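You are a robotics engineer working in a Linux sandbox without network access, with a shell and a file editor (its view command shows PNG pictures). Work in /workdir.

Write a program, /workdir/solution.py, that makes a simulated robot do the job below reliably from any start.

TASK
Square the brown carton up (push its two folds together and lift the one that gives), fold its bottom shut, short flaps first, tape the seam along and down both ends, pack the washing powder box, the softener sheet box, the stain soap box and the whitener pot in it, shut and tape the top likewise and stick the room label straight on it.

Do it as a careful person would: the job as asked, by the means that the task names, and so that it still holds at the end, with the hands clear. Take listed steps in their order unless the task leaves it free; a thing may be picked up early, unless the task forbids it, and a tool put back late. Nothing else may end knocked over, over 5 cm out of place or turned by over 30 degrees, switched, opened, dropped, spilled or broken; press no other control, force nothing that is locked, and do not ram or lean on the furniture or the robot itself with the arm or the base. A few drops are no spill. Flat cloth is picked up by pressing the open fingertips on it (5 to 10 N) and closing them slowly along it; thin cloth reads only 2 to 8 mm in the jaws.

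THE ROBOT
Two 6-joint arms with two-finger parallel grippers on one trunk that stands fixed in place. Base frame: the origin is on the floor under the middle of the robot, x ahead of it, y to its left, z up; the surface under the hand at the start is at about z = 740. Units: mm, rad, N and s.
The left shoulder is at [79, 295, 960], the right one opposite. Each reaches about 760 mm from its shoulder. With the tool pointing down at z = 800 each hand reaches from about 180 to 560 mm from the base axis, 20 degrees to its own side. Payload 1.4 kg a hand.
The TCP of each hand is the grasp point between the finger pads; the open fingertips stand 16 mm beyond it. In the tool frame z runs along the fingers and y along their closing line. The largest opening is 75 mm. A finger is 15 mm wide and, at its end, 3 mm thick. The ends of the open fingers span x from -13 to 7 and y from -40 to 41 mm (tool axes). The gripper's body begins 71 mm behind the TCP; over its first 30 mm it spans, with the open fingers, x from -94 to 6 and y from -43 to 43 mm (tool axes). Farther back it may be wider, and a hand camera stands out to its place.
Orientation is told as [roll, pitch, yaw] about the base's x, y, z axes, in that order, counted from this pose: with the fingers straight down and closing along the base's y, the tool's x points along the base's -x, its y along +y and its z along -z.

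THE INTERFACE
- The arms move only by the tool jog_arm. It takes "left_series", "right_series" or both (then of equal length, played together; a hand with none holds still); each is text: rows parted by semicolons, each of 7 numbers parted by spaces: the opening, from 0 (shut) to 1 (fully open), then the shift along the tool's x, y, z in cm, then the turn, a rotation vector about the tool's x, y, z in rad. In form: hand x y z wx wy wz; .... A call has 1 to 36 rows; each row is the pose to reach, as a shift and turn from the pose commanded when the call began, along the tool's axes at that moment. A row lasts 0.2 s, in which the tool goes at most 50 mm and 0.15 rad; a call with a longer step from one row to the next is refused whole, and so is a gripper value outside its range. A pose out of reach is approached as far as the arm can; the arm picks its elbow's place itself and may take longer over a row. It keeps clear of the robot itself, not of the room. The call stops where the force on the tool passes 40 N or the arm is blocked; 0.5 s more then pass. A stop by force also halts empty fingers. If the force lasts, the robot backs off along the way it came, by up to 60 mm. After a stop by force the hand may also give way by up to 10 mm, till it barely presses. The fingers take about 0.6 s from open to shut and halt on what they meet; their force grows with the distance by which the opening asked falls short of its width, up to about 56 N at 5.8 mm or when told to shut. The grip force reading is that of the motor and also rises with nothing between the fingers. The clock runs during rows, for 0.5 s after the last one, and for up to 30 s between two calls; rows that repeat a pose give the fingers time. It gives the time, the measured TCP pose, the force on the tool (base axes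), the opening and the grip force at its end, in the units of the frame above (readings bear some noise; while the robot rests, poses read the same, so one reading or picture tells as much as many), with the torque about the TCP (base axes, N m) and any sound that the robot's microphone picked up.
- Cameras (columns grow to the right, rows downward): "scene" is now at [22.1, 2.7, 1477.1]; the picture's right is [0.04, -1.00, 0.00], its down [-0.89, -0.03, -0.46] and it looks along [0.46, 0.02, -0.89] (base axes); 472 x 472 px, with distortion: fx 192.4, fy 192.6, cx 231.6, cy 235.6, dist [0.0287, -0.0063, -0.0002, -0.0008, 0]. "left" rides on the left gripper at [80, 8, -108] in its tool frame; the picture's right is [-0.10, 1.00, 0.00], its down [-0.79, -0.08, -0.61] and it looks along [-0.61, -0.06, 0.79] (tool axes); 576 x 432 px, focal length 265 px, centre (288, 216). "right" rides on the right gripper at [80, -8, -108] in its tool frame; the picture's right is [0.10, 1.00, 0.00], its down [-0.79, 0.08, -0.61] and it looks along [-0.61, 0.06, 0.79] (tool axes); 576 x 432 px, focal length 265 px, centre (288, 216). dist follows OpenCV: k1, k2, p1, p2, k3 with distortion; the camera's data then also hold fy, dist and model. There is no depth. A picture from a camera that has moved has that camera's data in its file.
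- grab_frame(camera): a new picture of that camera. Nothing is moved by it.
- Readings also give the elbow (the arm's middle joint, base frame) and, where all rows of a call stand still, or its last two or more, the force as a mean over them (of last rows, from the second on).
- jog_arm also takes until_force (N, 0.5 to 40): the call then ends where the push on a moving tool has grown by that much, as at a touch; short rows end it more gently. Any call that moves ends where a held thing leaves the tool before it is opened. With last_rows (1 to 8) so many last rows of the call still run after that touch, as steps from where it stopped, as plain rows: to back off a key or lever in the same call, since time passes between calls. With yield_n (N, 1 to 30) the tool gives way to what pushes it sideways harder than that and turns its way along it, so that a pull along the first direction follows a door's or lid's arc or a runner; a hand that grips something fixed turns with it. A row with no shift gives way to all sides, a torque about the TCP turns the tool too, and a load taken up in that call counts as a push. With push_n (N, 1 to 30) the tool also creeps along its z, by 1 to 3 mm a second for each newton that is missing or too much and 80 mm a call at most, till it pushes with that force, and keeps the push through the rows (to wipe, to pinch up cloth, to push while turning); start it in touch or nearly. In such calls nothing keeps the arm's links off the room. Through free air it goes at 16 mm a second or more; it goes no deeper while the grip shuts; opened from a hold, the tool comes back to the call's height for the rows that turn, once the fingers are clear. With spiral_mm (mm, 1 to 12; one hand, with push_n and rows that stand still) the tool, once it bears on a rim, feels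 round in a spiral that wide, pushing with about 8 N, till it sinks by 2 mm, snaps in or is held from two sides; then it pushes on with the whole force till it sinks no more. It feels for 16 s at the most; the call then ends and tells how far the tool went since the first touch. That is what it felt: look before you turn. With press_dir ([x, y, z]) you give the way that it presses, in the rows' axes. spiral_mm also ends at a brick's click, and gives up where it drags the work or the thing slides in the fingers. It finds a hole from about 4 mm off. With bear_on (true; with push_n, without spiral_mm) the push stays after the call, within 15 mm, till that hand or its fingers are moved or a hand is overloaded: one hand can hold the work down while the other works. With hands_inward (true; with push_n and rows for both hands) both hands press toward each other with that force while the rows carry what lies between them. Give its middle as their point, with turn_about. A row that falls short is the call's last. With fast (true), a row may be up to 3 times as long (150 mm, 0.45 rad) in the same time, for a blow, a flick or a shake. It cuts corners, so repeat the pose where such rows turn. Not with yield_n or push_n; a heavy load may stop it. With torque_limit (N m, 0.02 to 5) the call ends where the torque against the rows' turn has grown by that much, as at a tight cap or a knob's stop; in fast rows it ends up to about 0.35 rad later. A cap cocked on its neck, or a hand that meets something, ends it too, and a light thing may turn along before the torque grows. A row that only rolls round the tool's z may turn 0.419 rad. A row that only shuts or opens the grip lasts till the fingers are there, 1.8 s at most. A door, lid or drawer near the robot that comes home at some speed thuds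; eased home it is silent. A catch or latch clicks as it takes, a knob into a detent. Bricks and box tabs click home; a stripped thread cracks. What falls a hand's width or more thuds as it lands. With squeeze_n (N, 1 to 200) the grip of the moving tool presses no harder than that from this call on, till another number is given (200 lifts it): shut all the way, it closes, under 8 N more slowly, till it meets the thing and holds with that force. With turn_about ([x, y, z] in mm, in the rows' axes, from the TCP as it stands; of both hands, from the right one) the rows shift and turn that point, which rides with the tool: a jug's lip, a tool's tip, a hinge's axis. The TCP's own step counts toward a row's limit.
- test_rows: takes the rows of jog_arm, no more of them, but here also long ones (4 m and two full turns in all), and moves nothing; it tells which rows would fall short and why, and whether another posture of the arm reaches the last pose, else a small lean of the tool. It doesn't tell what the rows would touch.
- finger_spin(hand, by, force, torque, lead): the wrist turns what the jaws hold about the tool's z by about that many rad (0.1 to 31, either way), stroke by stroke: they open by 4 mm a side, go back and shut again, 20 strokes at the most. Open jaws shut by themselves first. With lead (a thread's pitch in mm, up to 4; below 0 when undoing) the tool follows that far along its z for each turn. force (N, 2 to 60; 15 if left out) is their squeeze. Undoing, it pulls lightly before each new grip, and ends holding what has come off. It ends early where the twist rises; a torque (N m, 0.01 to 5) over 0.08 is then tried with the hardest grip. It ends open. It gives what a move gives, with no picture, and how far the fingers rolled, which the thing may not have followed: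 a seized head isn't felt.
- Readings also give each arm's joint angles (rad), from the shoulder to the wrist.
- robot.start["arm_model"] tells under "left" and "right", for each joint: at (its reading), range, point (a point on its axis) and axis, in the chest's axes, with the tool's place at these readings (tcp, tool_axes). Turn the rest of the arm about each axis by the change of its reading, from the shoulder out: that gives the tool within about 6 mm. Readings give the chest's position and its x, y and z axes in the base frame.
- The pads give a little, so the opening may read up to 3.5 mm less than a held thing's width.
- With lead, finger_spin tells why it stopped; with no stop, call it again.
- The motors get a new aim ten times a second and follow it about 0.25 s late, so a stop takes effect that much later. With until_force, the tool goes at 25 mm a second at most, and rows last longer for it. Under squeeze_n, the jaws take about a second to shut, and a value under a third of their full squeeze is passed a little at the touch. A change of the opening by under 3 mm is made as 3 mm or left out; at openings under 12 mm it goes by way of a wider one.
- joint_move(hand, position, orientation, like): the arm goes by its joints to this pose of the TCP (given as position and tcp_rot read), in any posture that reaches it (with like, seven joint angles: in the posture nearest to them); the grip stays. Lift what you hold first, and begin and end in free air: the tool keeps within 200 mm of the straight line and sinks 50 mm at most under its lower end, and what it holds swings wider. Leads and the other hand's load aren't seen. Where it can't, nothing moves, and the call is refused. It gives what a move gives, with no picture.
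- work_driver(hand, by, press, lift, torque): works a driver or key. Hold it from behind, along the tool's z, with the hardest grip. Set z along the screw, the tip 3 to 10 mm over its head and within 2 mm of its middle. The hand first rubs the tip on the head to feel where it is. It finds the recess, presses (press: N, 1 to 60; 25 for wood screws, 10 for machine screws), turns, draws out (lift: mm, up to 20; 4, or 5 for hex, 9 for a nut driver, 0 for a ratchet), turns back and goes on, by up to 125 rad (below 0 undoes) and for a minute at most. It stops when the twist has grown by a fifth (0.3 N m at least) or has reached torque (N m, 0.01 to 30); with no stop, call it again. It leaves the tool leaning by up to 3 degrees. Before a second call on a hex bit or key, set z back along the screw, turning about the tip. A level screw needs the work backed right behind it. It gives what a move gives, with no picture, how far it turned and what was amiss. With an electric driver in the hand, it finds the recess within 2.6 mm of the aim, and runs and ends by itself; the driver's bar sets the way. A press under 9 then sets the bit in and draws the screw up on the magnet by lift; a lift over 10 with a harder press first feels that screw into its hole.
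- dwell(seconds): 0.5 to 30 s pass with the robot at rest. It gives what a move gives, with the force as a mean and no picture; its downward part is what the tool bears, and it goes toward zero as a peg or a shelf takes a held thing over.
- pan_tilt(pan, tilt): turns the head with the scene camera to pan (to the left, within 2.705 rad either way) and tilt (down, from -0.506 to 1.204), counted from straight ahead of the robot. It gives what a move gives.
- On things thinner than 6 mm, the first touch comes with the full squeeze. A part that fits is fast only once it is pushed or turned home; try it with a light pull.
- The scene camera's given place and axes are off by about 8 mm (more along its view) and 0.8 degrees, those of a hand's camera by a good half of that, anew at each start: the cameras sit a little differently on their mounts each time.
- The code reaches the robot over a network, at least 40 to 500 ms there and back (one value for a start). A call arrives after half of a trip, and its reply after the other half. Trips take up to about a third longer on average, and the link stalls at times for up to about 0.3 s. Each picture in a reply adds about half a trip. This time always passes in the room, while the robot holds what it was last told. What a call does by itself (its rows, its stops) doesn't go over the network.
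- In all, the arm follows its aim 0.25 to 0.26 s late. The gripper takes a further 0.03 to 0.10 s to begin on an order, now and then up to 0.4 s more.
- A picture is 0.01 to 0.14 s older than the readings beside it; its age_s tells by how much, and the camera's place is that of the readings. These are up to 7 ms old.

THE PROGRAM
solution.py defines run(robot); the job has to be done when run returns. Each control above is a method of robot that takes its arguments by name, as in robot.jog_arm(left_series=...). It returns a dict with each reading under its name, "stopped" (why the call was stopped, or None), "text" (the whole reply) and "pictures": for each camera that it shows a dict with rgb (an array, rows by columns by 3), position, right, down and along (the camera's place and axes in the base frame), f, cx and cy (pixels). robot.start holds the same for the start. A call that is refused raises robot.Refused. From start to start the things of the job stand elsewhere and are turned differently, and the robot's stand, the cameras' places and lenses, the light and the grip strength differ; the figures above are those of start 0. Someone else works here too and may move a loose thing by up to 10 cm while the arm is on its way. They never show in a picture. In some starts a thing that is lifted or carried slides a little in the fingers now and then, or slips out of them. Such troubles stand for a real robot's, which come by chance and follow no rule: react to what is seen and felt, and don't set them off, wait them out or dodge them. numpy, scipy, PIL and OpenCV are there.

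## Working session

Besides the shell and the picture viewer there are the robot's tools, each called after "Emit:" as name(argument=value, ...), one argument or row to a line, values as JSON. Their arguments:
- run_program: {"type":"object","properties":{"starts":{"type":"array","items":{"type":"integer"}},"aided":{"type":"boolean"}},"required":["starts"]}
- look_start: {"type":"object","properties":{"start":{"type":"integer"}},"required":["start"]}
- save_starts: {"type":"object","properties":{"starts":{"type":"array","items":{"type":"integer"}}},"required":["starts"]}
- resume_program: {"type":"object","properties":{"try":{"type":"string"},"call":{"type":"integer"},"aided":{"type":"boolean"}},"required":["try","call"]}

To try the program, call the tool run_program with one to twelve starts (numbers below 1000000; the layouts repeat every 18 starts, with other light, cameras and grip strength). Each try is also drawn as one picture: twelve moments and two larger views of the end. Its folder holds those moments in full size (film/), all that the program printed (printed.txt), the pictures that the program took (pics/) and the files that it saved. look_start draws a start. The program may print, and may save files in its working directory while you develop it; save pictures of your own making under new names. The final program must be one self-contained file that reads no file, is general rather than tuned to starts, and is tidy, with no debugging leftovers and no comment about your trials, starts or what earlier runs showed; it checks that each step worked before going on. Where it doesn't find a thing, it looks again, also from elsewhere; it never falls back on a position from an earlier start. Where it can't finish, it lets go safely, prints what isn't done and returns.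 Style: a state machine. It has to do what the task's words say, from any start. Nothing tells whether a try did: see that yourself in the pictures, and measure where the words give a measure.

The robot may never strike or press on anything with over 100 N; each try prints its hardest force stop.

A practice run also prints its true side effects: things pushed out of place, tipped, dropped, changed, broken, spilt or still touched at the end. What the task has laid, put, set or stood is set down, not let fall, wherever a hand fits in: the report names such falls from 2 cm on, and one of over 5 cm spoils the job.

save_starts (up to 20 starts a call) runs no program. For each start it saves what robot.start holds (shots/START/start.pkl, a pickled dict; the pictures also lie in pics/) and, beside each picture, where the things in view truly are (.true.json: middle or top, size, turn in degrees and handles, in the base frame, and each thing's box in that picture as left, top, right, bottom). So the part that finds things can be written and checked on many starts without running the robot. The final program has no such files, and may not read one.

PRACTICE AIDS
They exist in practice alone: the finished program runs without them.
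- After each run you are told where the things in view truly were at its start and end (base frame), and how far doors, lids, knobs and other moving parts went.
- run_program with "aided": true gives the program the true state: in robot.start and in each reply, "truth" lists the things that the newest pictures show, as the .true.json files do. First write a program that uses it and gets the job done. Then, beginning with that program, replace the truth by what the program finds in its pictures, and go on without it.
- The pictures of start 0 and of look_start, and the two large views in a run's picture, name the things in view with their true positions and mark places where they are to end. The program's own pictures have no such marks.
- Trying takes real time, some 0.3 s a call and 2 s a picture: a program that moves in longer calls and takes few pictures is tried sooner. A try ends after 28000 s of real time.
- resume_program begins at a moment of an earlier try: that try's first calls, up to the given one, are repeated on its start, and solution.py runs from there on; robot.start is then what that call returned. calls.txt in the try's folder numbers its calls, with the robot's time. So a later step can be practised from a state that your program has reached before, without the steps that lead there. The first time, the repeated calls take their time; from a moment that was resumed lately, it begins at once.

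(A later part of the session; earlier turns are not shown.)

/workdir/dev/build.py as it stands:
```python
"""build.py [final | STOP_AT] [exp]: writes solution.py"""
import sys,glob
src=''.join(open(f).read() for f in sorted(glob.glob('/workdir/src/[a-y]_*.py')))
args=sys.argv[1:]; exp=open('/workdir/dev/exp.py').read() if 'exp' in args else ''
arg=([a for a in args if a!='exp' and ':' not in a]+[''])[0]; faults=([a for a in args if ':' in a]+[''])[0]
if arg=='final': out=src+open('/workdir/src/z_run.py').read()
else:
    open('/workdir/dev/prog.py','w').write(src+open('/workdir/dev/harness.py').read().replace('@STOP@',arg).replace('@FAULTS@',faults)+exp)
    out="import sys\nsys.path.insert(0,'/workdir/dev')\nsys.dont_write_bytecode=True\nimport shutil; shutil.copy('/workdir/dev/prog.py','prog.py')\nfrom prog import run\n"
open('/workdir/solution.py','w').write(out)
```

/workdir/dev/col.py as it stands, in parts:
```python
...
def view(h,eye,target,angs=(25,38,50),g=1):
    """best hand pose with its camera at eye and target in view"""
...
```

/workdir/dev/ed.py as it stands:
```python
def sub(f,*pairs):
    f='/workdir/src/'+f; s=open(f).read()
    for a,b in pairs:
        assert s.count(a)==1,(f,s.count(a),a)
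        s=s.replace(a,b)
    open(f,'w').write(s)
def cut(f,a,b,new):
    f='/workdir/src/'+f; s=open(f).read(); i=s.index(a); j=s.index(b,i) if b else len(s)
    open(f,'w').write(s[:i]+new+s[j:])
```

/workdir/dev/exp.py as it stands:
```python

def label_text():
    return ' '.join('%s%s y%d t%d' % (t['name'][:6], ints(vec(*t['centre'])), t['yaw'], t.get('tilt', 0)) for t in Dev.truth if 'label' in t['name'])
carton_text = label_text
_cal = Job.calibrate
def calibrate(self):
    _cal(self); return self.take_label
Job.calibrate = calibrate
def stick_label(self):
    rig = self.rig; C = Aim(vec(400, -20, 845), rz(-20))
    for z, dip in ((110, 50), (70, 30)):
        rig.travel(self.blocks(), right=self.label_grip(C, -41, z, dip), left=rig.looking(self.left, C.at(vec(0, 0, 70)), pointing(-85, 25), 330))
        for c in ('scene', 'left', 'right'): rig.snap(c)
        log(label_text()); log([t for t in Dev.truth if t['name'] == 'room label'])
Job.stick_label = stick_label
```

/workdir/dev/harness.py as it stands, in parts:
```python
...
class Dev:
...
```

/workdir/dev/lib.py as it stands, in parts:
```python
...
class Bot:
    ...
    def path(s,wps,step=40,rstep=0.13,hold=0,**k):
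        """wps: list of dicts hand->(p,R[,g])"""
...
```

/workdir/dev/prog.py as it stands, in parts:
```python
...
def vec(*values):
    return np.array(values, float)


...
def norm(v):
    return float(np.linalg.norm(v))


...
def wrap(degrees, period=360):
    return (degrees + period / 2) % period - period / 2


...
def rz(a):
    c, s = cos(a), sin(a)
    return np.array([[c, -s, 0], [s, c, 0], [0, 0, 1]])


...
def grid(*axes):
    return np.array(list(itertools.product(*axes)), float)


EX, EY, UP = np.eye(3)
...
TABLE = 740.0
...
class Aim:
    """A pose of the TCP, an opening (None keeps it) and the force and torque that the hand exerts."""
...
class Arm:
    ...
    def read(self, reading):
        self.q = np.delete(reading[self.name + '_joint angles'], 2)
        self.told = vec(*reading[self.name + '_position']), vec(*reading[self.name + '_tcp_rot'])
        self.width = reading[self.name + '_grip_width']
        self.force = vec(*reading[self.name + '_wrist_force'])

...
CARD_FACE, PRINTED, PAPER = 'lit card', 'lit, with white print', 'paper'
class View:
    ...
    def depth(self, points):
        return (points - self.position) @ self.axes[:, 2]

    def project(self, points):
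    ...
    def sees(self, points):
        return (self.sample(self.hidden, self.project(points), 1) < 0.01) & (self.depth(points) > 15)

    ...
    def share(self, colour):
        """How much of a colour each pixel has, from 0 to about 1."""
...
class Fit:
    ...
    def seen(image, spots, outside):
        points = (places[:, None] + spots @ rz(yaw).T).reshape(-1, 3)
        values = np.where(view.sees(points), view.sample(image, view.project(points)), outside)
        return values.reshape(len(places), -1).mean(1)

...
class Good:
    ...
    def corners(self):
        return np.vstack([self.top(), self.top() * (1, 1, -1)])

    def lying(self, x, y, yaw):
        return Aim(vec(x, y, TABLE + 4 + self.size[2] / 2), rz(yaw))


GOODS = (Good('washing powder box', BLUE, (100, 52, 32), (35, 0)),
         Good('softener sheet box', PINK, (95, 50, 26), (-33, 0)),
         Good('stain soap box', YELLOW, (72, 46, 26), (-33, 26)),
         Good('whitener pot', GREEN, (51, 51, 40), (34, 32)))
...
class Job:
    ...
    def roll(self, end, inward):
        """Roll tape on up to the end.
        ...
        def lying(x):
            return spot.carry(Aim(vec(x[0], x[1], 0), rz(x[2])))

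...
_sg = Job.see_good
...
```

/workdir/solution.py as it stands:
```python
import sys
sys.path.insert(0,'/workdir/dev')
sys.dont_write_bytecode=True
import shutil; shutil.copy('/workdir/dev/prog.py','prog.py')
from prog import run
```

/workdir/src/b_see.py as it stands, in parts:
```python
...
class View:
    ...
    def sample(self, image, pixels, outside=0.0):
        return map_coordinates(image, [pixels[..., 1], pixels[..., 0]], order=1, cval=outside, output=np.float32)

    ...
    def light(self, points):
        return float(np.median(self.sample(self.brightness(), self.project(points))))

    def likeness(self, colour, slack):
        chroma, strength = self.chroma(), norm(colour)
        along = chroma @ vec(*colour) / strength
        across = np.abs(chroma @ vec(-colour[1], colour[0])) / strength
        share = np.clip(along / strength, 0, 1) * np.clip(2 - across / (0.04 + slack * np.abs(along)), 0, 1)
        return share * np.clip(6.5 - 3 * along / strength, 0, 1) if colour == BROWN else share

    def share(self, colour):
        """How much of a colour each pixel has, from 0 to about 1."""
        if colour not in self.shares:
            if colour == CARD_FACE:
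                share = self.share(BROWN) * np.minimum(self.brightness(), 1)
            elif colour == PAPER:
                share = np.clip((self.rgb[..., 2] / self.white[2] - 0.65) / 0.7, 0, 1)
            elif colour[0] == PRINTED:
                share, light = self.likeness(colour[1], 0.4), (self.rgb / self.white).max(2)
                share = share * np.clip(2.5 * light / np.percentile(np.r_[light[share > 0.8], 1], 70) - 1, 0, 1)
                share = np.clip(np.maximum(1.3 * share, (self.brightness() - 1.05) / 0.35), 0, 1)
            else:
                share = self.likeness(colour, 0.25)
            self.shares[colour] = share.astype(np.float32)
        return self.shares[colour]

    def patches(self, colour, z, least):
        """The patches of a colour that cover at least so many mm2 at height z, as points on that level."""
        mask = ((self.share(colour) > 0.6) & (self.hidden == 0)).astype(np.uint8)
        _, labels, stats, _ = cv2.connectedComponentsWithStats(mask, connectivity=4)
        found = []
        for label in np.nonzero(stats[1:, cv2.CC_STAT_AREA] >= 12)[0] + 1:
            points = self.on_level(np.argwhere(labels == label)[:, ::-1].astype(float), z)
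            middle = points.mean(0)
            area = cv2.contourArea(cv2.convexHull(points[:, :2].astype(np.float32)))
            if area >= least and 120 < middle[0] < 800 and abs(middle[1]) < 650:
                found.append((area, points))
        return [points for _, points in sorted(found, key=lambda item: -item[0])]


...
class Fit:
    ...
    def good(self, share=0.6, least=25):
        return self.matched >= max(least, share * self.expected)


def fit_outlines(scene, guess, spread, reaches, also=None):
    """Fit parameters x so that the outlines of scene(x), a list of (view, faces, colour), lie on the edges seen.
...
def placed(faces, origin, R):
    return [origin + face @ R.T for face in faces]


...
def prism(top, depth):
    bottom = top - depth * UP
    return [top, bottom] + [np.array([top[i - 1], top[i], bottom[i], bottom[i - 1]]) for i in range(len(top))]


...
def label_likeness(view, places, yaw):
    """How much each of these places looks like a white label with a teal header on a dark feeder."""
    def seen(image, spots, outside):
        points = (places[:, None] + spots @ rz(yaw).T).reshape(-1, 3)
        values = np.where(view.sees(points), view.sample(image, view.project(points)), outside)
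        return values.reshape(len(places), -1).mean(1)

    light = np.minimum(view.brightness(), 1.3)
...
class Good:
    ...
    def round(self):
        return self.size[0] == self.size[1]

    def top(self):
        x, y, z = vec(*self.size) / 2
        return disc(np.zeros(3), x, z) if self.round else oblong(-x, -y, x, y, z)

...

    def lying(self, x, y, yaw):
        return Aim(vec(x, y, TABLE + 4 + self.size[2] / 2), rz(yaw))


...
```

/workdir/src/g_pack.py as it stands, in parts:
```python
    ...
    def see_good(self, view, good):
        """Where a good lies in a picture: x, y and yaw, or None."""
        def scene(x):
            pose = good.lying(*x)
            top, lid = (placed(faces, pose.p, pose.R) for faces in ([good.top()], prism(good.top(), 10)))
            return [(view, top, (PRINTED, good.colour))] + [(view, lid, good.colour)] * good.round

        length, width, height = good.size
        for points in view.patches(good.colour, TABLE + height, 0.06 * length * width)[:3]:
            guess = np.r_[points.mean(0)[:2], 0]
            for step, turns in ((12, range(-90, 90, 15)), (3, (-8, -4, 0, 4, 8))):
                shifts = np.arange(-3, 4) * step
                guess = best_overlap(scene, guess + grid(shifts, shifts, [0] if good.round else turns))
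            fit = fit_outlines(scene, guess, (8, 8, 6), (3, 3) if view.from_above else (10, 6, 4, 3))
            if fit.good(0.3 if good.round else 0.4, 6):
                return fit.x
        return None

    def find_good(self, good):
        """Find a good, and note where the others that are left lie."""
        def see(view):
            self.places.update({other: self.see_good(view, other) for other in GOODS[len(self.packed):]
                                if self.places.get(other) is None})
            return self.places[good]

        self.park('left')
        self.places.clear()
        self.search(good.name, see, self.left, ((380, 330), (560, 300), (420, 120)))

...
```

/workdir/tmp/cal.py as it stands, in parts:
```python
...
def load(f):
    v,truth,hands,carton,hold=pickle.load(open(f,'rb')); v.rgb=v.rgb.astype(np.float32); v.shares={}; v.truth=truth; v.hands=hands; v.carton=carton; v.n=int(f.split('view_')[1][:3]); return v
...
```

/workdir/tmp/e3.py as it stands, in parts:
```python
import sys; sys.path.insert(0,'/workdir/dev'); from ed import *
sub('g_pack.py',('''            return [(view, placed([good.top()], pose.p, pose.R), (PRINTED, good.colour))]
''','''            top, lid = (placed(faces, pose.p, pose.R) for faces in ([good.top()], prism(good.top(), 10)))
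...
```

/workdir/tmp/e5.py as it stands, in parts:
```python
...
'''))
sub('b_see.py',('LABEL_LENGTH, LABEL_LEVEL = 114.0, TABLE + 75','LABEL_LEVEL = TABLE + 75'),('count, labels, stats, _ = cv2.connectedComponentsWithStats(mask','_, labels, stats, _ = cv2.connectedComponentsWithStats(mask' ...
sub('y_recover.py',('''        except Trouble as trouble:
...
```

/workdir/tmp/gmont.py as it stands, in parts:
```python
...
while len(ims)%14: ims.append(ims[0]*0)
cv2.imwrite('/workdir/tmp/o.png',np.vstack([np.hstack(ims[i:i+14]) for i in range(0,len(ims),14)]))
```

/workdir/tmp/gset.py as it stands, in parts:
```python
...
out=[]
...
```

```bash
cd /workdir; cat dev/harness.py; ls tmp/*.py | tr '\n' ' '; grep -l gset tmp/*.py
```

```text
# ================================================================ practice harness
import glob, os, pickle, sys, time, traceback
np.set_printoptions(precision=1, suppress=True, linewidth=220)
DRY = bool(os.environ.get('DRY'))
STOP_AT = os.environ.get('STOP_AT') or '@STOP@'
LOG = None
def log(*a):
    print(*a, file=LOG, flush=True)
class Dev:
    loud = not os.environ.get('FROM')
    plays = 0; n = 0; truth = []; pics = 0; job = None; clock = 0; reply = None; step = ''; data = []
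def T(name):
    for t in Dev.truth:
        if t['name'] in (name, 'brown carton ' + name): return t
def carton_text():
    o = []; head = ''
    for t in Dev.truth:
        n = t['name']
        if n.startswith('brown carton ') and 'now' in t:
            k = ''.join(w[0] if w != 'bottom' else 'B' for w in n.split()[2:]); v = t['now']
            if k == 'bw': k, v = 'lw', 180 - v
            if k == 'rw': k = 'lw'
            if abs(v) > 2.5 and not any(x.startswith(k + '=') for x in o): o.append('%s=%d' % (k, v))
    f, b, l, r = T('brown carton'), T('back wall'), T('left wall'), T('right wall')
    if f and b: head = 'mid(%d,%d,%d)' % tuple((vec(*f['centre']) + vec(*b['centre'])) / 2)
    elif l and r: head = 'mid(%d,%d,%d)' % tuple((vec(*l['centre']) + vec(*r['centre'])) / 2)
    else: head = ' '.join('%s(%d,%d,%d)' % (k, *t['centre']) for k, t in zip('FBLR', (f, b, l, r)) if t)
    if f: head += ' y%d t%d' % (f['yaw'], f['tilt'])
    if Dev.job and 'label' in Dev.step:
        o = ['%s%s y%d t%d %s' % (t['name'][:6], ints(vec(*t['centre'])), t['yaw'], t.get('tilt', 0), ints(t.get('foot_top_z', []))) for t in Dev.truth if t['name'] == 'room label']
    return head + ' ' + ' '.join(sorted(o))
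def true_gun(model):
    t = T('red tape gun')
    if not t or 'handles' not in t: return None
    from scipy.optimize import least_squares
    c, h = vec(*t['centre']), vec(*t['handles'][0])
    def f(w):
        R = from_rotvec(w) @ model.R
        return np.r_[c + R @ vec(-93, -17.5, 0) - h, 2 * (np.degrees(np.arccos(np.clip(R[2, 2], -1, 1))) - t['tilt']), w * 3]
    return Aim(c, from_rotvec(least_squares(f, np.zeros(3)).x) @ model.R)
def ints(v): return str(np.round(v).astype(int).tolist()).replace(' ', '')
def pushed(arm, point):
    places, axes, p, R = chain(arm.side, arm.q + arm.offset); now = Aim(p, R)
    tau = STIFFNESS * (joints_for(arm.side, *arm.sent)[0] - arm.q - arm.friction * arm.way) - (axes * np.cross(now.at(arm.weight_at) - places, arm.weight * UP)).sum(1) / 1000
    J = np.cross(axes, now.at(point) - places) / 1000; w = 1 / (STIFFNESS * arm.friction)
    return np.linalg.lstsq(np.vstack([J * w[:, None], np.eye(3) / 10]), np.r_[tau * w, 0, 0, 0], rcond=None)[0]
def gun_text():
    job = Dev.job; arm = job.right; g = arm.now().carry(job.hold); t = true_gun(g); C = job.carton; a = arm.aim.carry(job.hold)
    loc = lambda p: (p - C.centre) @ C.R - LID * UP
    s = 'G%s b%.0f roll%.0f f%s' % (ints(job.roller_now()), np.degrees(np.arctan2(-g.R[2, 0], g.R[2, 1])), -np.degrees(np.arcsin((t or g).R[2, 2])), ints(pushed(arm, job.hold.at(ROLLER)) @ C.R))
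    if t: s += ' true%s' % ints(loc(t.at(ROLLER)))
    return s
def caller():
    for f in traceback.extract_stack()[::-1]:
        if f.name in vars(Job) and f.name not in ('steer',) and not f.name.startswith('_'): return '%s:%d' % (f.name[:9], f.lineno)
    return 'exp'
_call = Rig.call
def call(self, control, **a):
    r = _call(self, control, **a); Dev.n += 1
    if 'truth' in r: Dev.truth = r['truth']
    if 'left_position' in r: Dev.reply = {k: v for k, v in r.items() if k not in ('pictures', 'truth')}; Dev.clock = r.get('clock', 0)
    extra = [l[:140] for l in r['text'].split('\n') if not l.startswith(('stops so far', 'clock', 'left_', 'right_', 'left joints', 'right joints', 'chest', 'head'))]
    if control == 'jog_arm' and not DRY: Dev.pending = True
    Dev.last = control, [h for h in self.arms if h + '_series' in a], extra
    if control != 'jog_arm' and control != 'grab_frame' and not DRY: log(Dev.n, caller(), control, a.get('camera', ''), carton_text() if control == 'dwell' else '')
    elif extra and not DRY: log('  #', Dev.n, extra)
    return r
Rig.call = call
_play = Rig.play
FAULTS = [f.split(':') for f in (os.environ.get('FAULTS') or '@FAULTS@').split(',') if ':' in f]
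def play(self, steps):
    Dev.plays += 1
    for f in FAULTS:
        if f[0] == Dev.step and int(f[1]) == Dev.plays: FAULTS.remove(f); raise Trouble('injected')
    if DRY: dry_check(self, steps)
    try: _play(self, steps)
    finally:
        if not DRY:
            for h in steps[0]:
                a = self.arms[h]; Dev.data.append((Dev.n, caller(), h, joints_for(a.side, *a.sent)[0], a.q.copy(), a.way.copy(), a.friction.copy(), a.aim.load.copy(), a.weight, a.force.copy(), len(steps)))
        if not DRY and not caller().startswith(('calibrate', 'park', 'stand_bac')):
            o = []
            for h in steps[0]:
                arm = self.arms[h]; n, a = arm.now(), arm.aim
                o.append('%s%s e%s r%.0f w%.0f F%.0f' % (h[0], np.round(n.at(TIP)).astype(int).tolist(), np.round(n.at(TIP) - a.at(TIP)).astype(int).tolist(), np.degrees(norm(to_rotvec(n.R @ a.R.T))), arm.width, norm(arm.force)))
            if Dev.job.hold is not None and 'right' in steps[0]: o[-1 if list(steps[0])[-1] == 'right' else 0] = gun_text()
            log(Dev.n, caller(), *[x.replace(', ', ',') for x in o], carton_text())
Rig.play = play
def dry_check(rig, steps):
    job = Dev.job; o = []
    for h in steps[0]:
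        arm = rig.arms[h]; m = [joints_for(arm.side, s[h].p, s[h].R)[1] for s in steps]; r = [min((b.distance(B[:, :3]) - B[:, 3]).min() for b in rig.fixed) for B in (arm.balls(s[h]) for s in steps)]
        if min(m) < .06: i = int(np.argmin(m)); o.append('%s ik %.2f@%d/%d %s' % (h[0], min(m), i, len(m), np.round(joints_for(arm.side, steps[i][h].p, steps[i][h].R)[0], 2).tolist()))
        if min(r) < 10:
            a = steps[int(np.argmin(r))][h]; L = arm.link_balls(a)[3:]
            D = np.array([[b.distance(P).min() for P in arm.hand_parts(a)][:6] + [999] * (not len(arm.carried)) + [(b.distance(L[:, :3]) - L[:, 3]).min()] for b in rig.fixed]); i, j = np.unravel_index(D.argmin(), D.shape)
            o.append('%s room %d %s-%s' % (h[0], min(r), 'ffbwcgl'[j], 'PMB'[i]))
        ghost = copy.copy(arm); ghost.carried = arm.carried[:0]; C = [Aim(*ghost.command(s[h]), s[h].gap) for s in steps]
        r = [(PLATFORM.distance(B[:, :3]) - B[:, 3]).min() for B in map(ghost.balls, C)]
        if min(r) < 14: o.append('%s cmd %d' % (h[0], min(r)))
        if job.carton and os.environ.get('BOX'):
            r = [min((b.distance(B[:, :3]) - B[:, 3]).min() for b in job.carton.panels()[6:]) for B in (arm.balls(s[h]) for s in steps)]
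            if min(r) < 10: o.append('%s box %d' % (h[0], min(r)))
    cur = {h: a.aim for h, a in rig.arms.items()}
    aa = min(ball_gap(*(rig.arms[h].balls({**cur, **s}[h]) for h in cur)) for s in steps[::2] + steps[-1:])
    if aa < 55: o.append('arms %d' % aa)
    if o and Dev.loud: print('   ', caller(), '; '.join(o))
_snap = Rig.snap
def snap(self, camera):
    v = _snap(self, camera)
    if not DRY:
        w = copy.copy(v); w.rgb = v.rgb.astype(np.uint8)
        pickle.dump((w, Dev.truth, {h: a.now() for h, a in self.arms.items()}, Dev.job.carton, Dev.job.hold), open('view_%03d_%s.pkl' % (Dev.n, camera), 'wb'))
    return v
Rig.snap = snap
_plan = Rig.plan
def plan(self, goals, blocks):
    r = _plan(self, goals, blocks)
    if r[0] < 0: (print if DRY else log)('    plan', caller(), list(goals), 'spare %.0f' % r[0])
    return r
Rig.plan = plan
_fit = fit_outlines
def fit_outlines(scene, guess, *a, **k):
    if DRY: return Fit(np.array(guess, float), 100, 100)
    f = _fit(scene, guess, *a, **k); Dev.pics += 1; ims = []
    for view, faces, _ in scene(f.x)[:3]:
        im = cv2.resize(view.rgb[..., ::-1].astype(np.uint8), None, fx=2, fy=2, interpolation=cv2.INTER_CUBIC); P = view.project(np.vstack(faces)) * 2 + .5
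        for q in faces: cv2.polylines(im, [np.int32((view.project(q) * 2 + .5) * 8)], True, (0, 255, 0), 1, cv2.LINE_AA, 3)
        c = np.clip((P.min(0) + P.max(0)) / 2, 0, im.shape[1::-1]); r = int(np.clip(np.ptp(P, axis=0).max() / 2 + 40, 110, 500))
        ims.append(cv2.resize(cv2.getRectSubPix(im, (2 * r, 2 * r), tuple(map(float, c))), (400, 400), interpolation=cv2.INTER_AREA))
    cv2.imwrite('fit_%03d_%02d_%s.jpg' % (Dev.n, Dev.pics, caller().split(':')[0]), np.hstack(ims))
    log('   fit', caller(), f.x[:33], f.matched, '/', f.expected, carton_text()); return f
_see = Job.see_carton
def see_carton(self, *a, **k):
    c, f = _see(self, *a, **k)
    if not DRY: log('   seen', c.centre, 'yaw %.1f corner %.1f' % (heading(c.R[:, 1]) - 90, c.corner), ints(c.upper), goods_text() if self.packed else '')
    return c, f
Job.see_carton = see_carton
def goods_text(): return ' '.join('%s%s%s' % (t['name'][:4], ints(vec(*t['centre'])), 'y%dt%d' % (t['yaw'], t.get('tilt', 0))) for t in Dev.truth if t['name'] in [g.name for g in GOODS])
_sg = Job.see_good
def see_good(self, view, good):
    x = _sg(self, view, good); t = T(good.name); log('   good', good.name[:4], x, t and (t['centre'], t['yaw'])); return x
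Job.see_good = see_good
def signature(r): return np.r_[r['clock'], r['left_joint angles'], r['right_joint angles']]
def run(robot):
    global LOG
    LOG = open('log.txt', 'w'); job = Dev.job = Job(robot); name = 'get_ready'; Dev.truth = robot.start.get('truth', [])
    if robot.start.get('clock', 0) > 1:
        sig = signature(robot.start); found = []
        for f in glob.glob('/workdir/runs/*/ck_*.sig'):
            s = np.loadtxt(f); found.append((abs(s - sig)[1:].max() + abs(s - sig)[0] / 100, -os.path.getmtime(f), f))
        d, _, f = min(found); print('resume', f[14:], round(d, 3))
        name, Dev.n, state, rig = pickle.load(open(f[:-4] + '.pkl', 'rb')); rig['robot'] = robot
        job.rig.__dict__.update(rig); state = {k: v for k, v in state.items() if k in vars(job)}; job.__dict__.update(state); [(a.read(robot.start), a.__dict__.setdefault('extra', np.zeros(3)), a.__dict__.setdefault('taken_at', a.aim if len(a.carried) else None), setattr(a, 'work_point', TIP if a.__dict__.get('work_point') is None else a.work_point)) for a in job.rig.arms.values()]; job.left, job.right = job.rig.left, job.rig.right
        if isinstance(job.rig.heard, list): job.rig.heard = Counter(); name = {'tape_seam': 'tape_far_end'}.get(name, name)
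    if isinstance(job.resume, str): job.resume = getattr(job, job.resume)
    step = getattr(job, {'shut_top': 'hold_far_flap', 'fold_long_top_flaps': 'fold_right_top_flap'}.get(name, name)); t0 = time.time(); marks = []
    while step and step.__name__ != STOP_AT:
        Dev.plays = 0; Dev.step = step.__name__; Dev.loud |= step.__name__ == os.environ.get('FROM')
        log('==', Dev.n, step.__name__, 'clock %.0f' % Dev.clock); marks.append('%s@%d' % (step.__name__, Dev.n))
        try: step = job.advance(step) if hasattr(job, 'advance') else step()
        except Trouble as t: print('TROUBLE', Dev.n, step.__name__, t, carton_text()); log('TROUBLE', t); break
        if step and Dev.reply and not DRY:
            f = 'ck_%03d_%s' % (Dev.n, step.__name__); np.savetxt(f + '.sig', signature(Dev.reply))
            pickle.dump((step.__name__, Dev.n, {k: v for k, v in vars(job).items() if k not in ('rig', 'left', 'right', 'brace', 'sightings', 'resume')} | {'resume': job.resume and job.resume.__name__} | {'sightings': job.sightings if len(job.sightings) < 2 else [0, 0]}, {k: v for k, v in vars(job.rig).items() if k != 'robot'}), open(f + '.pkl', 'wb'))
    if not DRY: pickle.dump(Dev.data, open('data.pkl', 'wb'))
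    open('marks.txt', 'w').write(' '.join(marks)); print(' '.join(marks if DRY else marks[-2:]), 'end@%d' % Dev.n, 'clock %.0f real %.0f' % (Dev.clock, time.time() - t0), carton_text(), 'TODO %d' % len(job.to_do))
tmp/ar.py tmp/b39.py tmp/bd.py tmp/bd2.py tmp/c39.py tmp/cal.py tmp/cal1.py tmp/cal2.py tmp/cal3.py tmp/cal4.py tmp/cal5.py tmp/cal6.py tmp/cl.py tmp/colr.py tmp/e1.py tmp/e2.py tmp/e3.py tmp/e4.py tmp/e5.py tmp/ends.py tmp/f2.py tmp/far.py tmp/flip.py tmp/fr.py tmp/g1.py tmp/g2.py tmp/g3.py tmp/g4.py tmp/g43.py tmp/g5.py tmp/gmont.py tmp/gr.py tmp/gset.py tmp/ins.py tmp/jl.py tmp/kin.py tmp/lab.py tmp/lab2.py tmp/lay.py tmp/near.py tmp/ob.py tmp/pe.py tmp/pot.py tmp/pre.py tmp/probe.py tmp/prog_old.py tmp/q1.py tmp/r.py tmp/reach.py tmp/refused.py tmp/s.py tmp/s057.py tmp/s1.py tmp/s2.py tmp/s3.py tmp/s4.py tmp/s5.py tmp/s6.py tmp/scan.py tmp/seen.py tmp/sf.py tmp/t.py tmp/t1.py tmp/t2.py tmp/t3.py tmp/t4.py tmp/t5.py tmp/tip.py tmp/top.py tmp/toptape.py tmp/toptape2.py tmp/tray.py tmp/why.py tmp/gmont.py
tmp/gset.py
```

```bash
cd /workdir; cat tmp/gset.py; cat > tmp/geval.py <<'E'
import os,sys,pickle,glob,re; sys.dont_write_bytecode=True; sys.path.insert(0,'/workdir/dev')
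import prog; prog.fit_outlines=prog._fit; from prog import *
from multiprocessing import Pool
F=pickle.load(open('/workdir/tmp/gset.pkl','rb'))
def one(f):
    v,T,*_=pickle.load(open(f,'rb')); v.rgb=v.rgb.astype(np.float32); v.shares={}; out=[]
    for gi,g in enumerate(GOODS):
        t=[x for x in T if x['name']==g.name]
        if not t or t[0]['centre'][1]<120 or t[0]['centre'][2]>775: continue
        c=vec(*t[0]['centre']); yaw=t[0]['yaw']+(90 if 'soap' in g.name else 0)
        pose=g.lying(c[0],c[1],yaw); P=pose.p+g.corners()@pose.R.T
        vis=v.sees(P).mean()
        if vis<0.99: continue
        x=prog._sg(None,v,g)
        out.append((f,gi,v.from_above,c,yaw,x))
    return out
if __name__=='__main__':
    with Pool(2) as p: R=[r for o in p.map(one,F) for r in o]
    pickle.dump(R,open('/workdir/tmp/geval.pkl','wb'))
    for gi,g in enumerate(GOODS):
        for ab in (True,False):
            r=[q for q in R if q[1]==gi and q[2]==ab]
            ok=[q for q in r if q[5] is not None and norm(q[5][:2]-q[3][:2])<50]
            bad=[q for q in r if q[5] is not None and norm(q[5][:2]-q[3][:2])>=50]
            dy=np.array([abs(wrap(q[5][2]-q[4],180)) for q in ok]) if not g.round else np.zeros(1)
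            print(g.name[:5],'scene' if ab else 'hand',len(r),'none',sum(q[5] is None for q in r),'wrong',len(bad),'yaw err p50 %.1f p90 %.1f max %.1f'%(np.median(dy),np.percentile(dy,90),dy.max()))
E
python dev/build.py; time python tmp/geval.py
```

```text
"""collect the views in which goods were looked for"""
import os,sys,pickle,glob,re; os.environ['DRY']='1'; sys.dont_write_bytecode=True; sys.path.insert(0,'/workdir/dev')
import prog; from prog import *
out=[]
for r in sorted(glob.glob('/workdir/runs/1[0-9][0-9]_*')):
    if not os.path.exists(r+'/marks.txt'): continue
    M=[(m.split('@')[0],int(m.split('@')[1])) for m in open(r+'/marks.txt').read().split()]
    for f in sorted(glob.glob(r+'/view_*')):
        n=int(f.split('view_')[1][:3]); st=[m for m,k in M if k<n]
        if st and st[-1]=='pick_good': out.append(f)
print(len(out),len({f.split('/')[3].split('_')[1] for f in out})); pickle.dump(out,open('/workdir/tmp/gset.pkl','wb'))
v,t,*_=pickle.load(open(out[-1],'rb')); print([x for x in t if 'soap' in x['name'] or 'pot' in x['name']])
washi scene 23 none 6 wrong 0 yaw err p50 1.6 p90 3.5 max 4.4
washi hand 30 none 1 wrong 0 yaw err p50 0.3 p90 1.2 max 1.7
softe scene 26 none 2 wrong 0 yaw err p50 0.5 p90 1.2 max 2.3
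softe hand 41 none 1 wrong 0 yaw err p50 0.5 p90 1.2 max 2.4
stain scene 44 none 14 wrong 0 yaw err p50 0.8 p90 3.5 max 5.2
stain hand 74 none 10 wrong 3 yaw err p50 0.6 p90 1.5 max 4.9
white scene 48 none 0 wrong 0 yaw err p50 0.0 p90 0.0 max 0.0
white hand 83 none 4 wrong 0 yaw err p50 0.0 p90 0.0 max 0.0
real	0m29.304s
user	0m53.876s
sys	0m1.838s
```

```bash
cd /workdir; cat > tmp/gfail.py <<'E'
import os,sys,pickle,glob,re; sys.dont_write_bytecode=True; sys.path.insert(0,'/workdir/dev')
import prog; prog.fit_outlines=prog._fit; from prog import *
R=pickle.load(open('/workdir/tmp/geval.pkl','rb')); ims=[]; seen=set()
for f,gi,ab,c,yaw,x in R:
    if x is not None and norm(x[:2]-c[:2])<50: continue
    key=(f.split('/')[3].split('_')[1],gi,ab)
    if key in seen: continue
    seen.add(key)
    v,T,*_=pickle.load(open(f,'rb')); v.rgb=v.rgb.astype(np.float32); v.shares={}; g=GOODS[gi]
    p=v.project(c)[0]; r=int(85*v.focal[0]/v.depth(c)); row=[]
    for im in (v.rgb[...,::-1],np.dstack([v.share(g.colour)*255]*3),np.dstack([v.share((PRINTED,g.colour))*255]*3)):
        im=cv2.resize(cv2.getRectSubPix(np.clip(im,0,255).astype(np.uint8).copy(),(2*r,2*r),tuple(map(float,p))),(170,170),interpolation=cv2.INTER_CUBIC); row.append(im)
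    cv2.putText(row[0],f[14:].replace('start','').replace('view_','')[:-4],(2,12),0,.4,(0,0,255),1)
    ims.append(np.hstack(row)); print(f[14:],gi,x,v.white)
while len(ims)%3: ims.append(ims[0]*0)
cv2.imwrite('/workdir/tmp/o.png',np.vstack([np.hstack(ims[i:i+3]) for i in range(0,len(ims),3)]))
E
python tmp/gfail.py
```

```text
122_start28/view_340_scene.pkl 2 None [165. 172. 175.]
122_start28/view_387_left.pkl 2 None [157. 165. 165.]
122_start32/view_337_scene.pkl 0 None [156. 167. 174.]
122_start32/view_341_left.pkl 1 None [154. 166. 172.]
133_start36/view_374_scene.pkl 0 None [148. 155. 156.]
133_start36/view_397_left.pkl 3 None [160. 167. 169.]
133_start38/view_350_scene.pkl 0 None [150. 165. 174.]
133_start38/view_352_left.pkl 0 None [190. 198. 201.]
133_start41/view_334_scene.pkl 2 None [154. 166. 168.]
133_start41/view_373_left.pkl 2 None [181. 187. 191.]
133_start43/view_382_left.pkl 3 None [173. 186. 194.]
133_start47/view_341_scene.pkl 2 None [153. 165. 171.]
133_start51/view_332_scene.pkl 2 None [182. 189. 194.]
133_start51/view_356_left.pkl 2 None [188. 194. 195.]
133_start51/view_380_left.pkl 3 None [188. 194. 195.]
133_start52/view_341_scene.pkl 0 None [157. 170. 182.]
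133_start52/view_341_scene.pkl 1 None [157. 170. 182.]
133_start52/view_343_left.pkl 2 None [194. 203. 211.]
140_start60/view_356_scene.pkl 0 None [185. 199. 213.]
140_start60/view_356_scene.pkl 1 None [185. 199. 213.]
140_start60/view_356_scene.pkl 2 None [185. 199. 213.]
140_start60/view_358_left.pkl 2 None [161. 183. 205.]
140_start64/view_351_scene.pkl 2 None [174. 184. 189.]
140_start64/view_373_left.pkl 3 None [148. 155. 158.]
140_start64/view_396_left.pkl 2 None [148. 155. 158.]
140_start68/view_347_scene.pkl 0 None [153. 176. 191.]
140_start68/view_349_left.pkl 2 None [165. 175. 183.]
```

View /workdir/tmp/o.png

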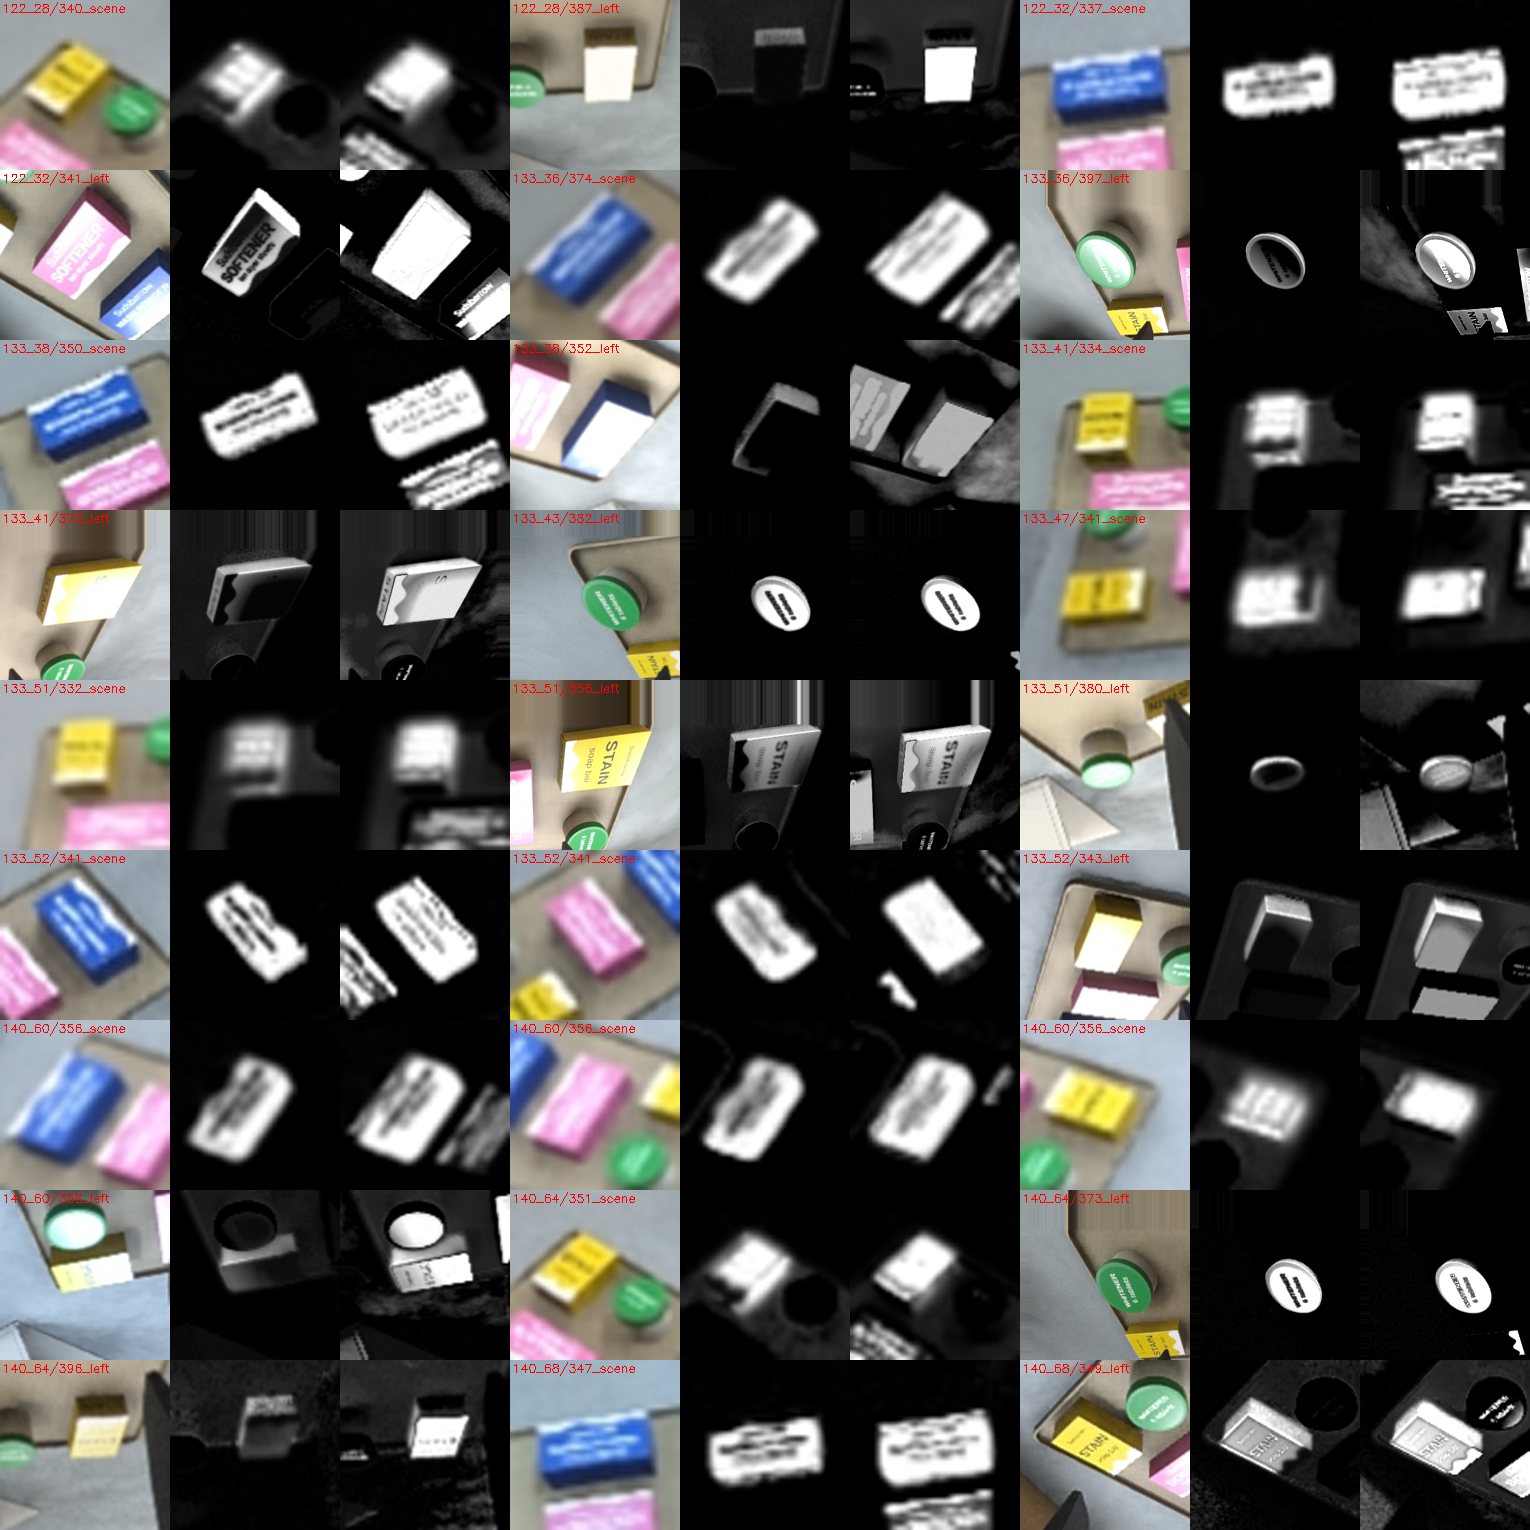

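```bash
cd /workdir; git status 2>/dev/null | head -3; mkdir -p bak; cp -r src bak/src_134; cat > tmp/e.py <<'E'
import sys; sys.path.insert(0,'/workdir/dev')
from ed import *
sub('b_see.py',
("""    def likeness(self, colour, slack):""","""    def mean_around(self, image, places, spots, unseen):
        \"\"\"For each of many places, the mean of an image over some spots that are counted from it.\"\"\"
        points = (places[:, None] + spots).reshape(-1, 3)
        values = np.where(self.sees(points), self.sample(image, self.project(points)), unseen)
        return values.reshape(len(places), -1).mean(1)

    def likeness(self, colour, slack):"""),
("""                share = share * np.clip(2.5 * light / np.percentile(np.r_[light[share > 0.8], 1], 70) - 1, 0, 1)
""","""                lightest = cv2.dilate(cv2.blur(light, (5, 5)), np.ones((9 if self.from_above else 41,) * 2))
                share = share * np.clip(4 * light / (lightest + 0.01) - 2.1, 0, 1)
"""),
("""    def patches(self, colour, z, least):""","""    def patches(self, colour, z, least, purity=0.6):"""),
("(self.share(colour) > 0.6) & (self.hidden == 0)","(self.share(colour) > purity) & (self.hidden == 0)"),
("""    def seen(image, spots, outside):
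        points = (places[:, None] + spots @ rz(yaw).T).reshape(-1, 3)
        values = np.where(view.sees(points), view.sample(image, view.project(points)), outside)
        return values.reshape(len(places), -1).mean(1)
""","""    def seen(image, spots, unseen):
        return view.mean_around(image, places, spots @ rz(yaw).T, unseen)
"""),
("""    def lying(self, x, y, yaw):
        return Aim(vec(x, y, TABLE + 4 + self.size[2] / 2), rz(yaw))
""","""    def lying(self, x, y, yaw, rise=0):
        return Aim(vec(x, y, TABLE + 4 + self.size[2] / 2 + rise), rz(yaw))

    def rim(self, out):
        \"\"\"Points all round the top, so far outside of it.\"\"\"
        corners = self.top() * (1 + 2 * out / vec(*self.size[:2], np.inf))
        return np.vstack(np.linspace(corners, np.roll(corners, 1, axis=0), 24 // len(corners), endpoint=False))

    def likeness(self, view, places, yaw):
        \"\"\"How much each place looks like this good. Glare may leave its colour to the sides alone.\"\"\"
        lit, tint = view.share((PRINTED, self.colour)), np.clip(4 * view.share(self.colour) - 1, 0, 1)
        inner, outer, sides = (spots @ rz(yaw).T for spots in (np.vstack([self.rim(-4), self.rim(-14)]), self.rim(7),
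                                                                self.rim(0) - 8 * UP))
        contrast = view.mean_around(lit, places, inner, 0.4) - view.mean_around(lit, places, outer, 0.2)
        return contrast * np.minimum(1, 0.3 + 5 * view.mean_around(tint, places, sides, 0))
"""))
cut('g_pack.py',"        length, width, height = good.size\n        for points in view.patches","    def find_good",
'''        best, guess = 0.4, None
        for points in view.patches(good.colour, TABLE + good.size[2], 250, 0.35)[:3]:
            places = good.lying(*points.mean(0)[:2], 0).p + grid(range(-60, 61, 5), range(-60, 61, 5), [0])
            for yaw in range(-90, 90, 180 if good.round else 10):
                likeness = good.likeness(view, places, yaw)
                if likeness.max() > best:
                    best, guess = likeness.max(), np.r_[places[likeness.argmax(), :2], yaw, 0]
        if guess is None:
            return None
        if view.from_above:
            return fit_outlines(scene, guess, (4, 4, 4, 0.01), (3, 3)).x
        fit = fit_outlines(scene, guess, (8, 8, 6, 8), (8, 5, 4, 3))
        Dev.q = best, fit.matched, fit.expected
        return fit.x if fit.good(0.25, 6) else None

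''')
E
python tmp/e.py; python - <<'E'
s=open('/workdir/tmp/geval.py').read()
s=s.replace("x=prog._sg(None,v,g)\n        out.append((f,gi,v.from_above,c,yaw,x))","Dev.q=None; x=prog._sg(None,v,g)\n        out.append((f,gi,v.from_above,c,yaw,x,Dev.q))")
s+="""            if not ab:
                q=np.array([q[6] for q in ok]); z=np.array([q[5][3] for q in ok])
                print('     like',np.percentile(q[:,0],[0,5,50]).round(2).tolist(),'match',np.percentile(q[:,1]/q[:,2],[0,5,50]).round(2).tolist(),'z',np.percentile(z,[0,5,25,50,75,95,100]))
"""
open('/workdir/tmp/geval.py','w').write(s)
s=open('/workdir/tmp/gfail.py').read().replace("for f,gi,ab,c,yaw,x in R","for f,gi,ab,c,yaw,x,q in R").replace("gi,x,v.white","gi,x,q")
open('/workdir/tmp/gfail.py','w').write(s)
E
python dev/build.py; time python tmp/geval.py; python tmp/gfail.py
```

```text
washi scene 23 none 0 wrong 0 yaw err p50 1.7 p90 3.4 max 4.9
washi hand 30 none 0 wrong 0 yaw err p50 0.6 p90 1.3 max 1.8
     like [0.47, 0.58, 0.75] match [0.83, 0.86, 0.93] z [-8.  -7.4 -6.2 -5.1 -4.3 -0.7  1. ]
softe scene 26 none 0 wrong 0 yaw err p50 1.0 p90 3.8 max 5.2
softe hand 41 none 0 wrong 0 yaw err p50 0.5 p90 1.2 max 2.5
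     like [0.58, 0.62, 0.92] match [0.65, 0.85, 0.93] z [-5.3 -4.5 -3.5 -2.6 -1.7 -0.2  8.5]
stain scene 44 none 0 wrong 0 yaw err p50 1.2 p90 4.9 max 6.5
stain hand 74 none 0 wrong 0 yaw err p50 0.5 p90 1.1 max 2.6
     like [0.42, 0.58, 0.82] match [0.64, 0.85, 0.93] z [-7.6 -5.9 -4.4 -3.1 -1.5  0.1  3.3]
white scene 48 none 0 wrong 0 yaw err p50 0.0 p90 0.0 max 0.0
white hand 83 none 10 wrong 0 yaw err p50 0.0 p90 0.0 max 0.0
     like [0.4, 0.42, 0.56] match [0.48, 0.61, 0.79] z [-12.8  -8.2  -6.3  -5.7  -4.2  -1.3   0.6]
122_start32/view_384_left.pkl 3 None None
132_start18/view_687_left.pkl 3 None None
133_start38/view_401_left.pkl 3 None None
133_start39/view_583_left.pkl 3 None None
133_start47/view_343_left.pkl 3 None None
133_start48/view_392_left.pkl 3 None None
140_start68/view_417_left.pkl 3 None None
real	0m30.757s
user	0m54.515s
sys	0m2.314s
```

View /workdir/tmp/o.png

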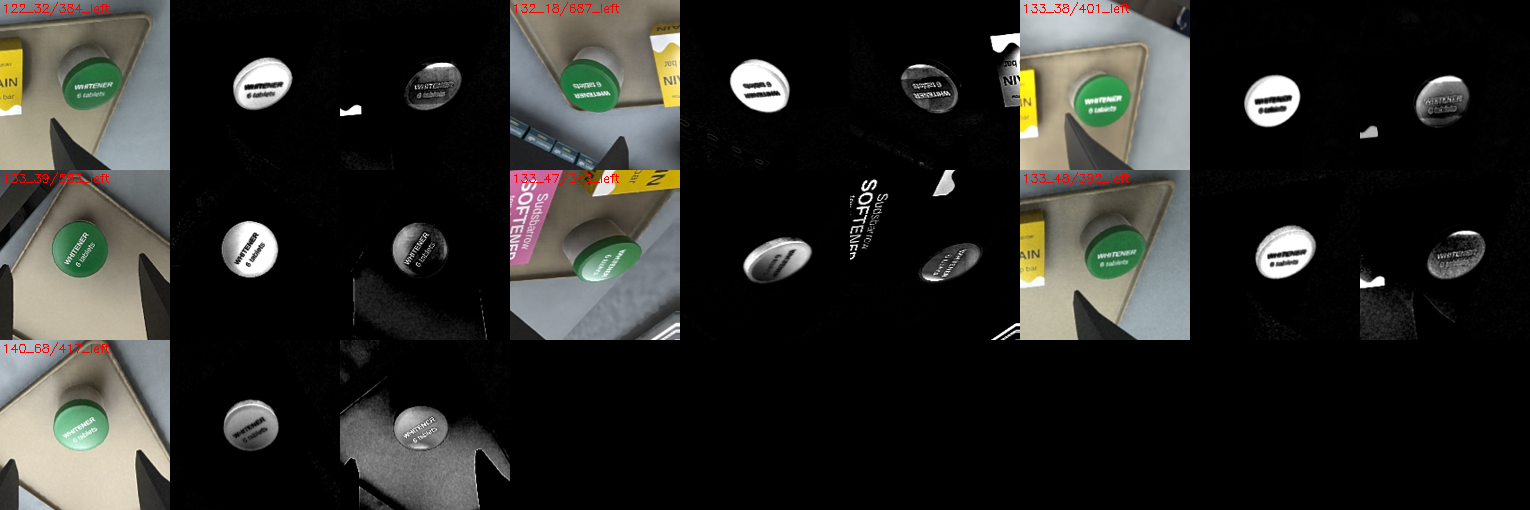

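```bash
cd /workdir; cat > tmp/e.py <<'E'
import sys; sys.path.insert(0,'/workdir/dev')
from ed import *
sub('b_see.py',
("""        inner, outer, sides = (spots""","""        lit = np.maximum(lit, tint * self.round)
        inner, outer, sides = (spots"""))
sub('g_pack.py',("best, guess = 0.4, None","best, guess = 0.3, None"),
("""            top, lid = (placed(faces, pose.p, pose.R) for faces in ([good.top()], prism(good.top(), 10)))
            return [(view, top, (PRINTED, good.colour))] + [(view, lid, good.colour)] * good.round
""","""            if good.round:
                return [(view, placed(prism(good.top(), 10), pose.p, pose.R), good.colour)]
            return [(view, placed([good.top()], pose.p, pose.R), (PRINTED, good.colour))]
"""),("        if view.from_above:\n            return fit_o","        Dev.q = best, 1, 1\n        if view.from_above:\n            return fit_o"))
s=open('/workdir/tmp/geval.py').read()
s=s.replace("""        if not t or t[0]['centre'][1]<120 or t[0]['centre'][2]>775: continue
        c=vec""","""        if not t or t[0]['centre'][1]<120 or t[0]['centre'][2]>775:
            Dev.q=None; x=prog._sg(None,v,g)
            if x is not None and not (abs(x[0]-410)<130 and abs(x[1])<110) : print('FALSE?',f[14:],g.name,x,Dev.q,t and t[0]['centre'])
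            continue
        c=vec""").replace("if not ab:","if 1:")
open('/workdir/tmp/geval.py','w').write(s)
E
python tmp/e.py; python dev/build.py; time python tmp/geval.py; python tmp/gfail.py
```

```text
washi scene 23 none 0 wrong 0 yaw err p50 1.7 p90 3.4 max 4.9
     like [0.69, 0.76, 0.86] match [1.0, 1.0, 1.0] z [-0. -0. -0.  0.  0.  0.  0.]
washi hand 30 none 0 wrong 0 yaw err p50 0.6 p90 1.3 max 1.8
     like [0.47, 0.58, 0.75] match [0.83, 0.86, 0.93] z [-8.  -7.4 -6.2 -5.1 -4.3 -0.7  1. ]
softe scene 26 none 0 wrong 0 yaw err p50 1.0 p90 3.8 max 5.2
     like [0.73, 0.78, 0.93] match [1.0, 1.0, 1.0] z [-0. -0.  0.  0.  0.  0.  0.]
softe hand 41 none 0 wrong 0 yaw err p50 0.5 p90 1.2 max 2.5
     like [0.58, 0.62, 0.92] match [0.65, 0.85, 0.93] z [-5.3 -4.5 -3.5 -2.6 -1.7 -0.2  8.5]
stain scene 44 none 0 wrong 0 yaw err p50 1.2 p90 4.9 max 6.5
     like [0.62, 0.69, 0.84] match [1.0, 1.0, 1.0] z [-0. -0. -0.  0.  0.  0.  0.]
stain hand 74 none 0 wrong 0 yaw err p50 0.5 p90 1.1 max 2.6
     like [0.42, 0.58, 0.82] match [0.64, 0.85, 0.93] z [-7.6 -5.9 -4.4 -3.1 -1.5  0.1  3.3]
white scene 48 none 0 wrong 0 yaw err p50 0.0 p90 0.0 max 0.0
     like [0.85, 0.86, 0.94] match [1.0, 1.0, 1.0] z [-0. -0. -0. -0.  0.  0.  0.]
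white hand 83 none 0 wrong 0 yaw err p50 0.0 p90 0.0 max 0.0
     like [0.34, 0.53, 0.79] match [0.53, 0.63, 0.82] z [-9.5 -7.8 -5.6 -4.6 -3.1  2.   4.9]
real	0m38.069s
user	1m9.530s
sys	0m3.326s
Traceback (most recent call last):
  File "/workdir/tmp/gfail.py", line 16, in <module>
    cv2.imwrite('/workdir/tmp/o.png',np.vstack([np.hstack(ims[i:i+3]) for i in range(0,len(ims),3)]))
                                     ~~~~~~~~~^^^^^^^^^^^^^^^^^^^^^^^^^^^^^^^^^^^^^^^^^^^^^^^^^^^^^^
ValueError: need at least one array to concatenate
```

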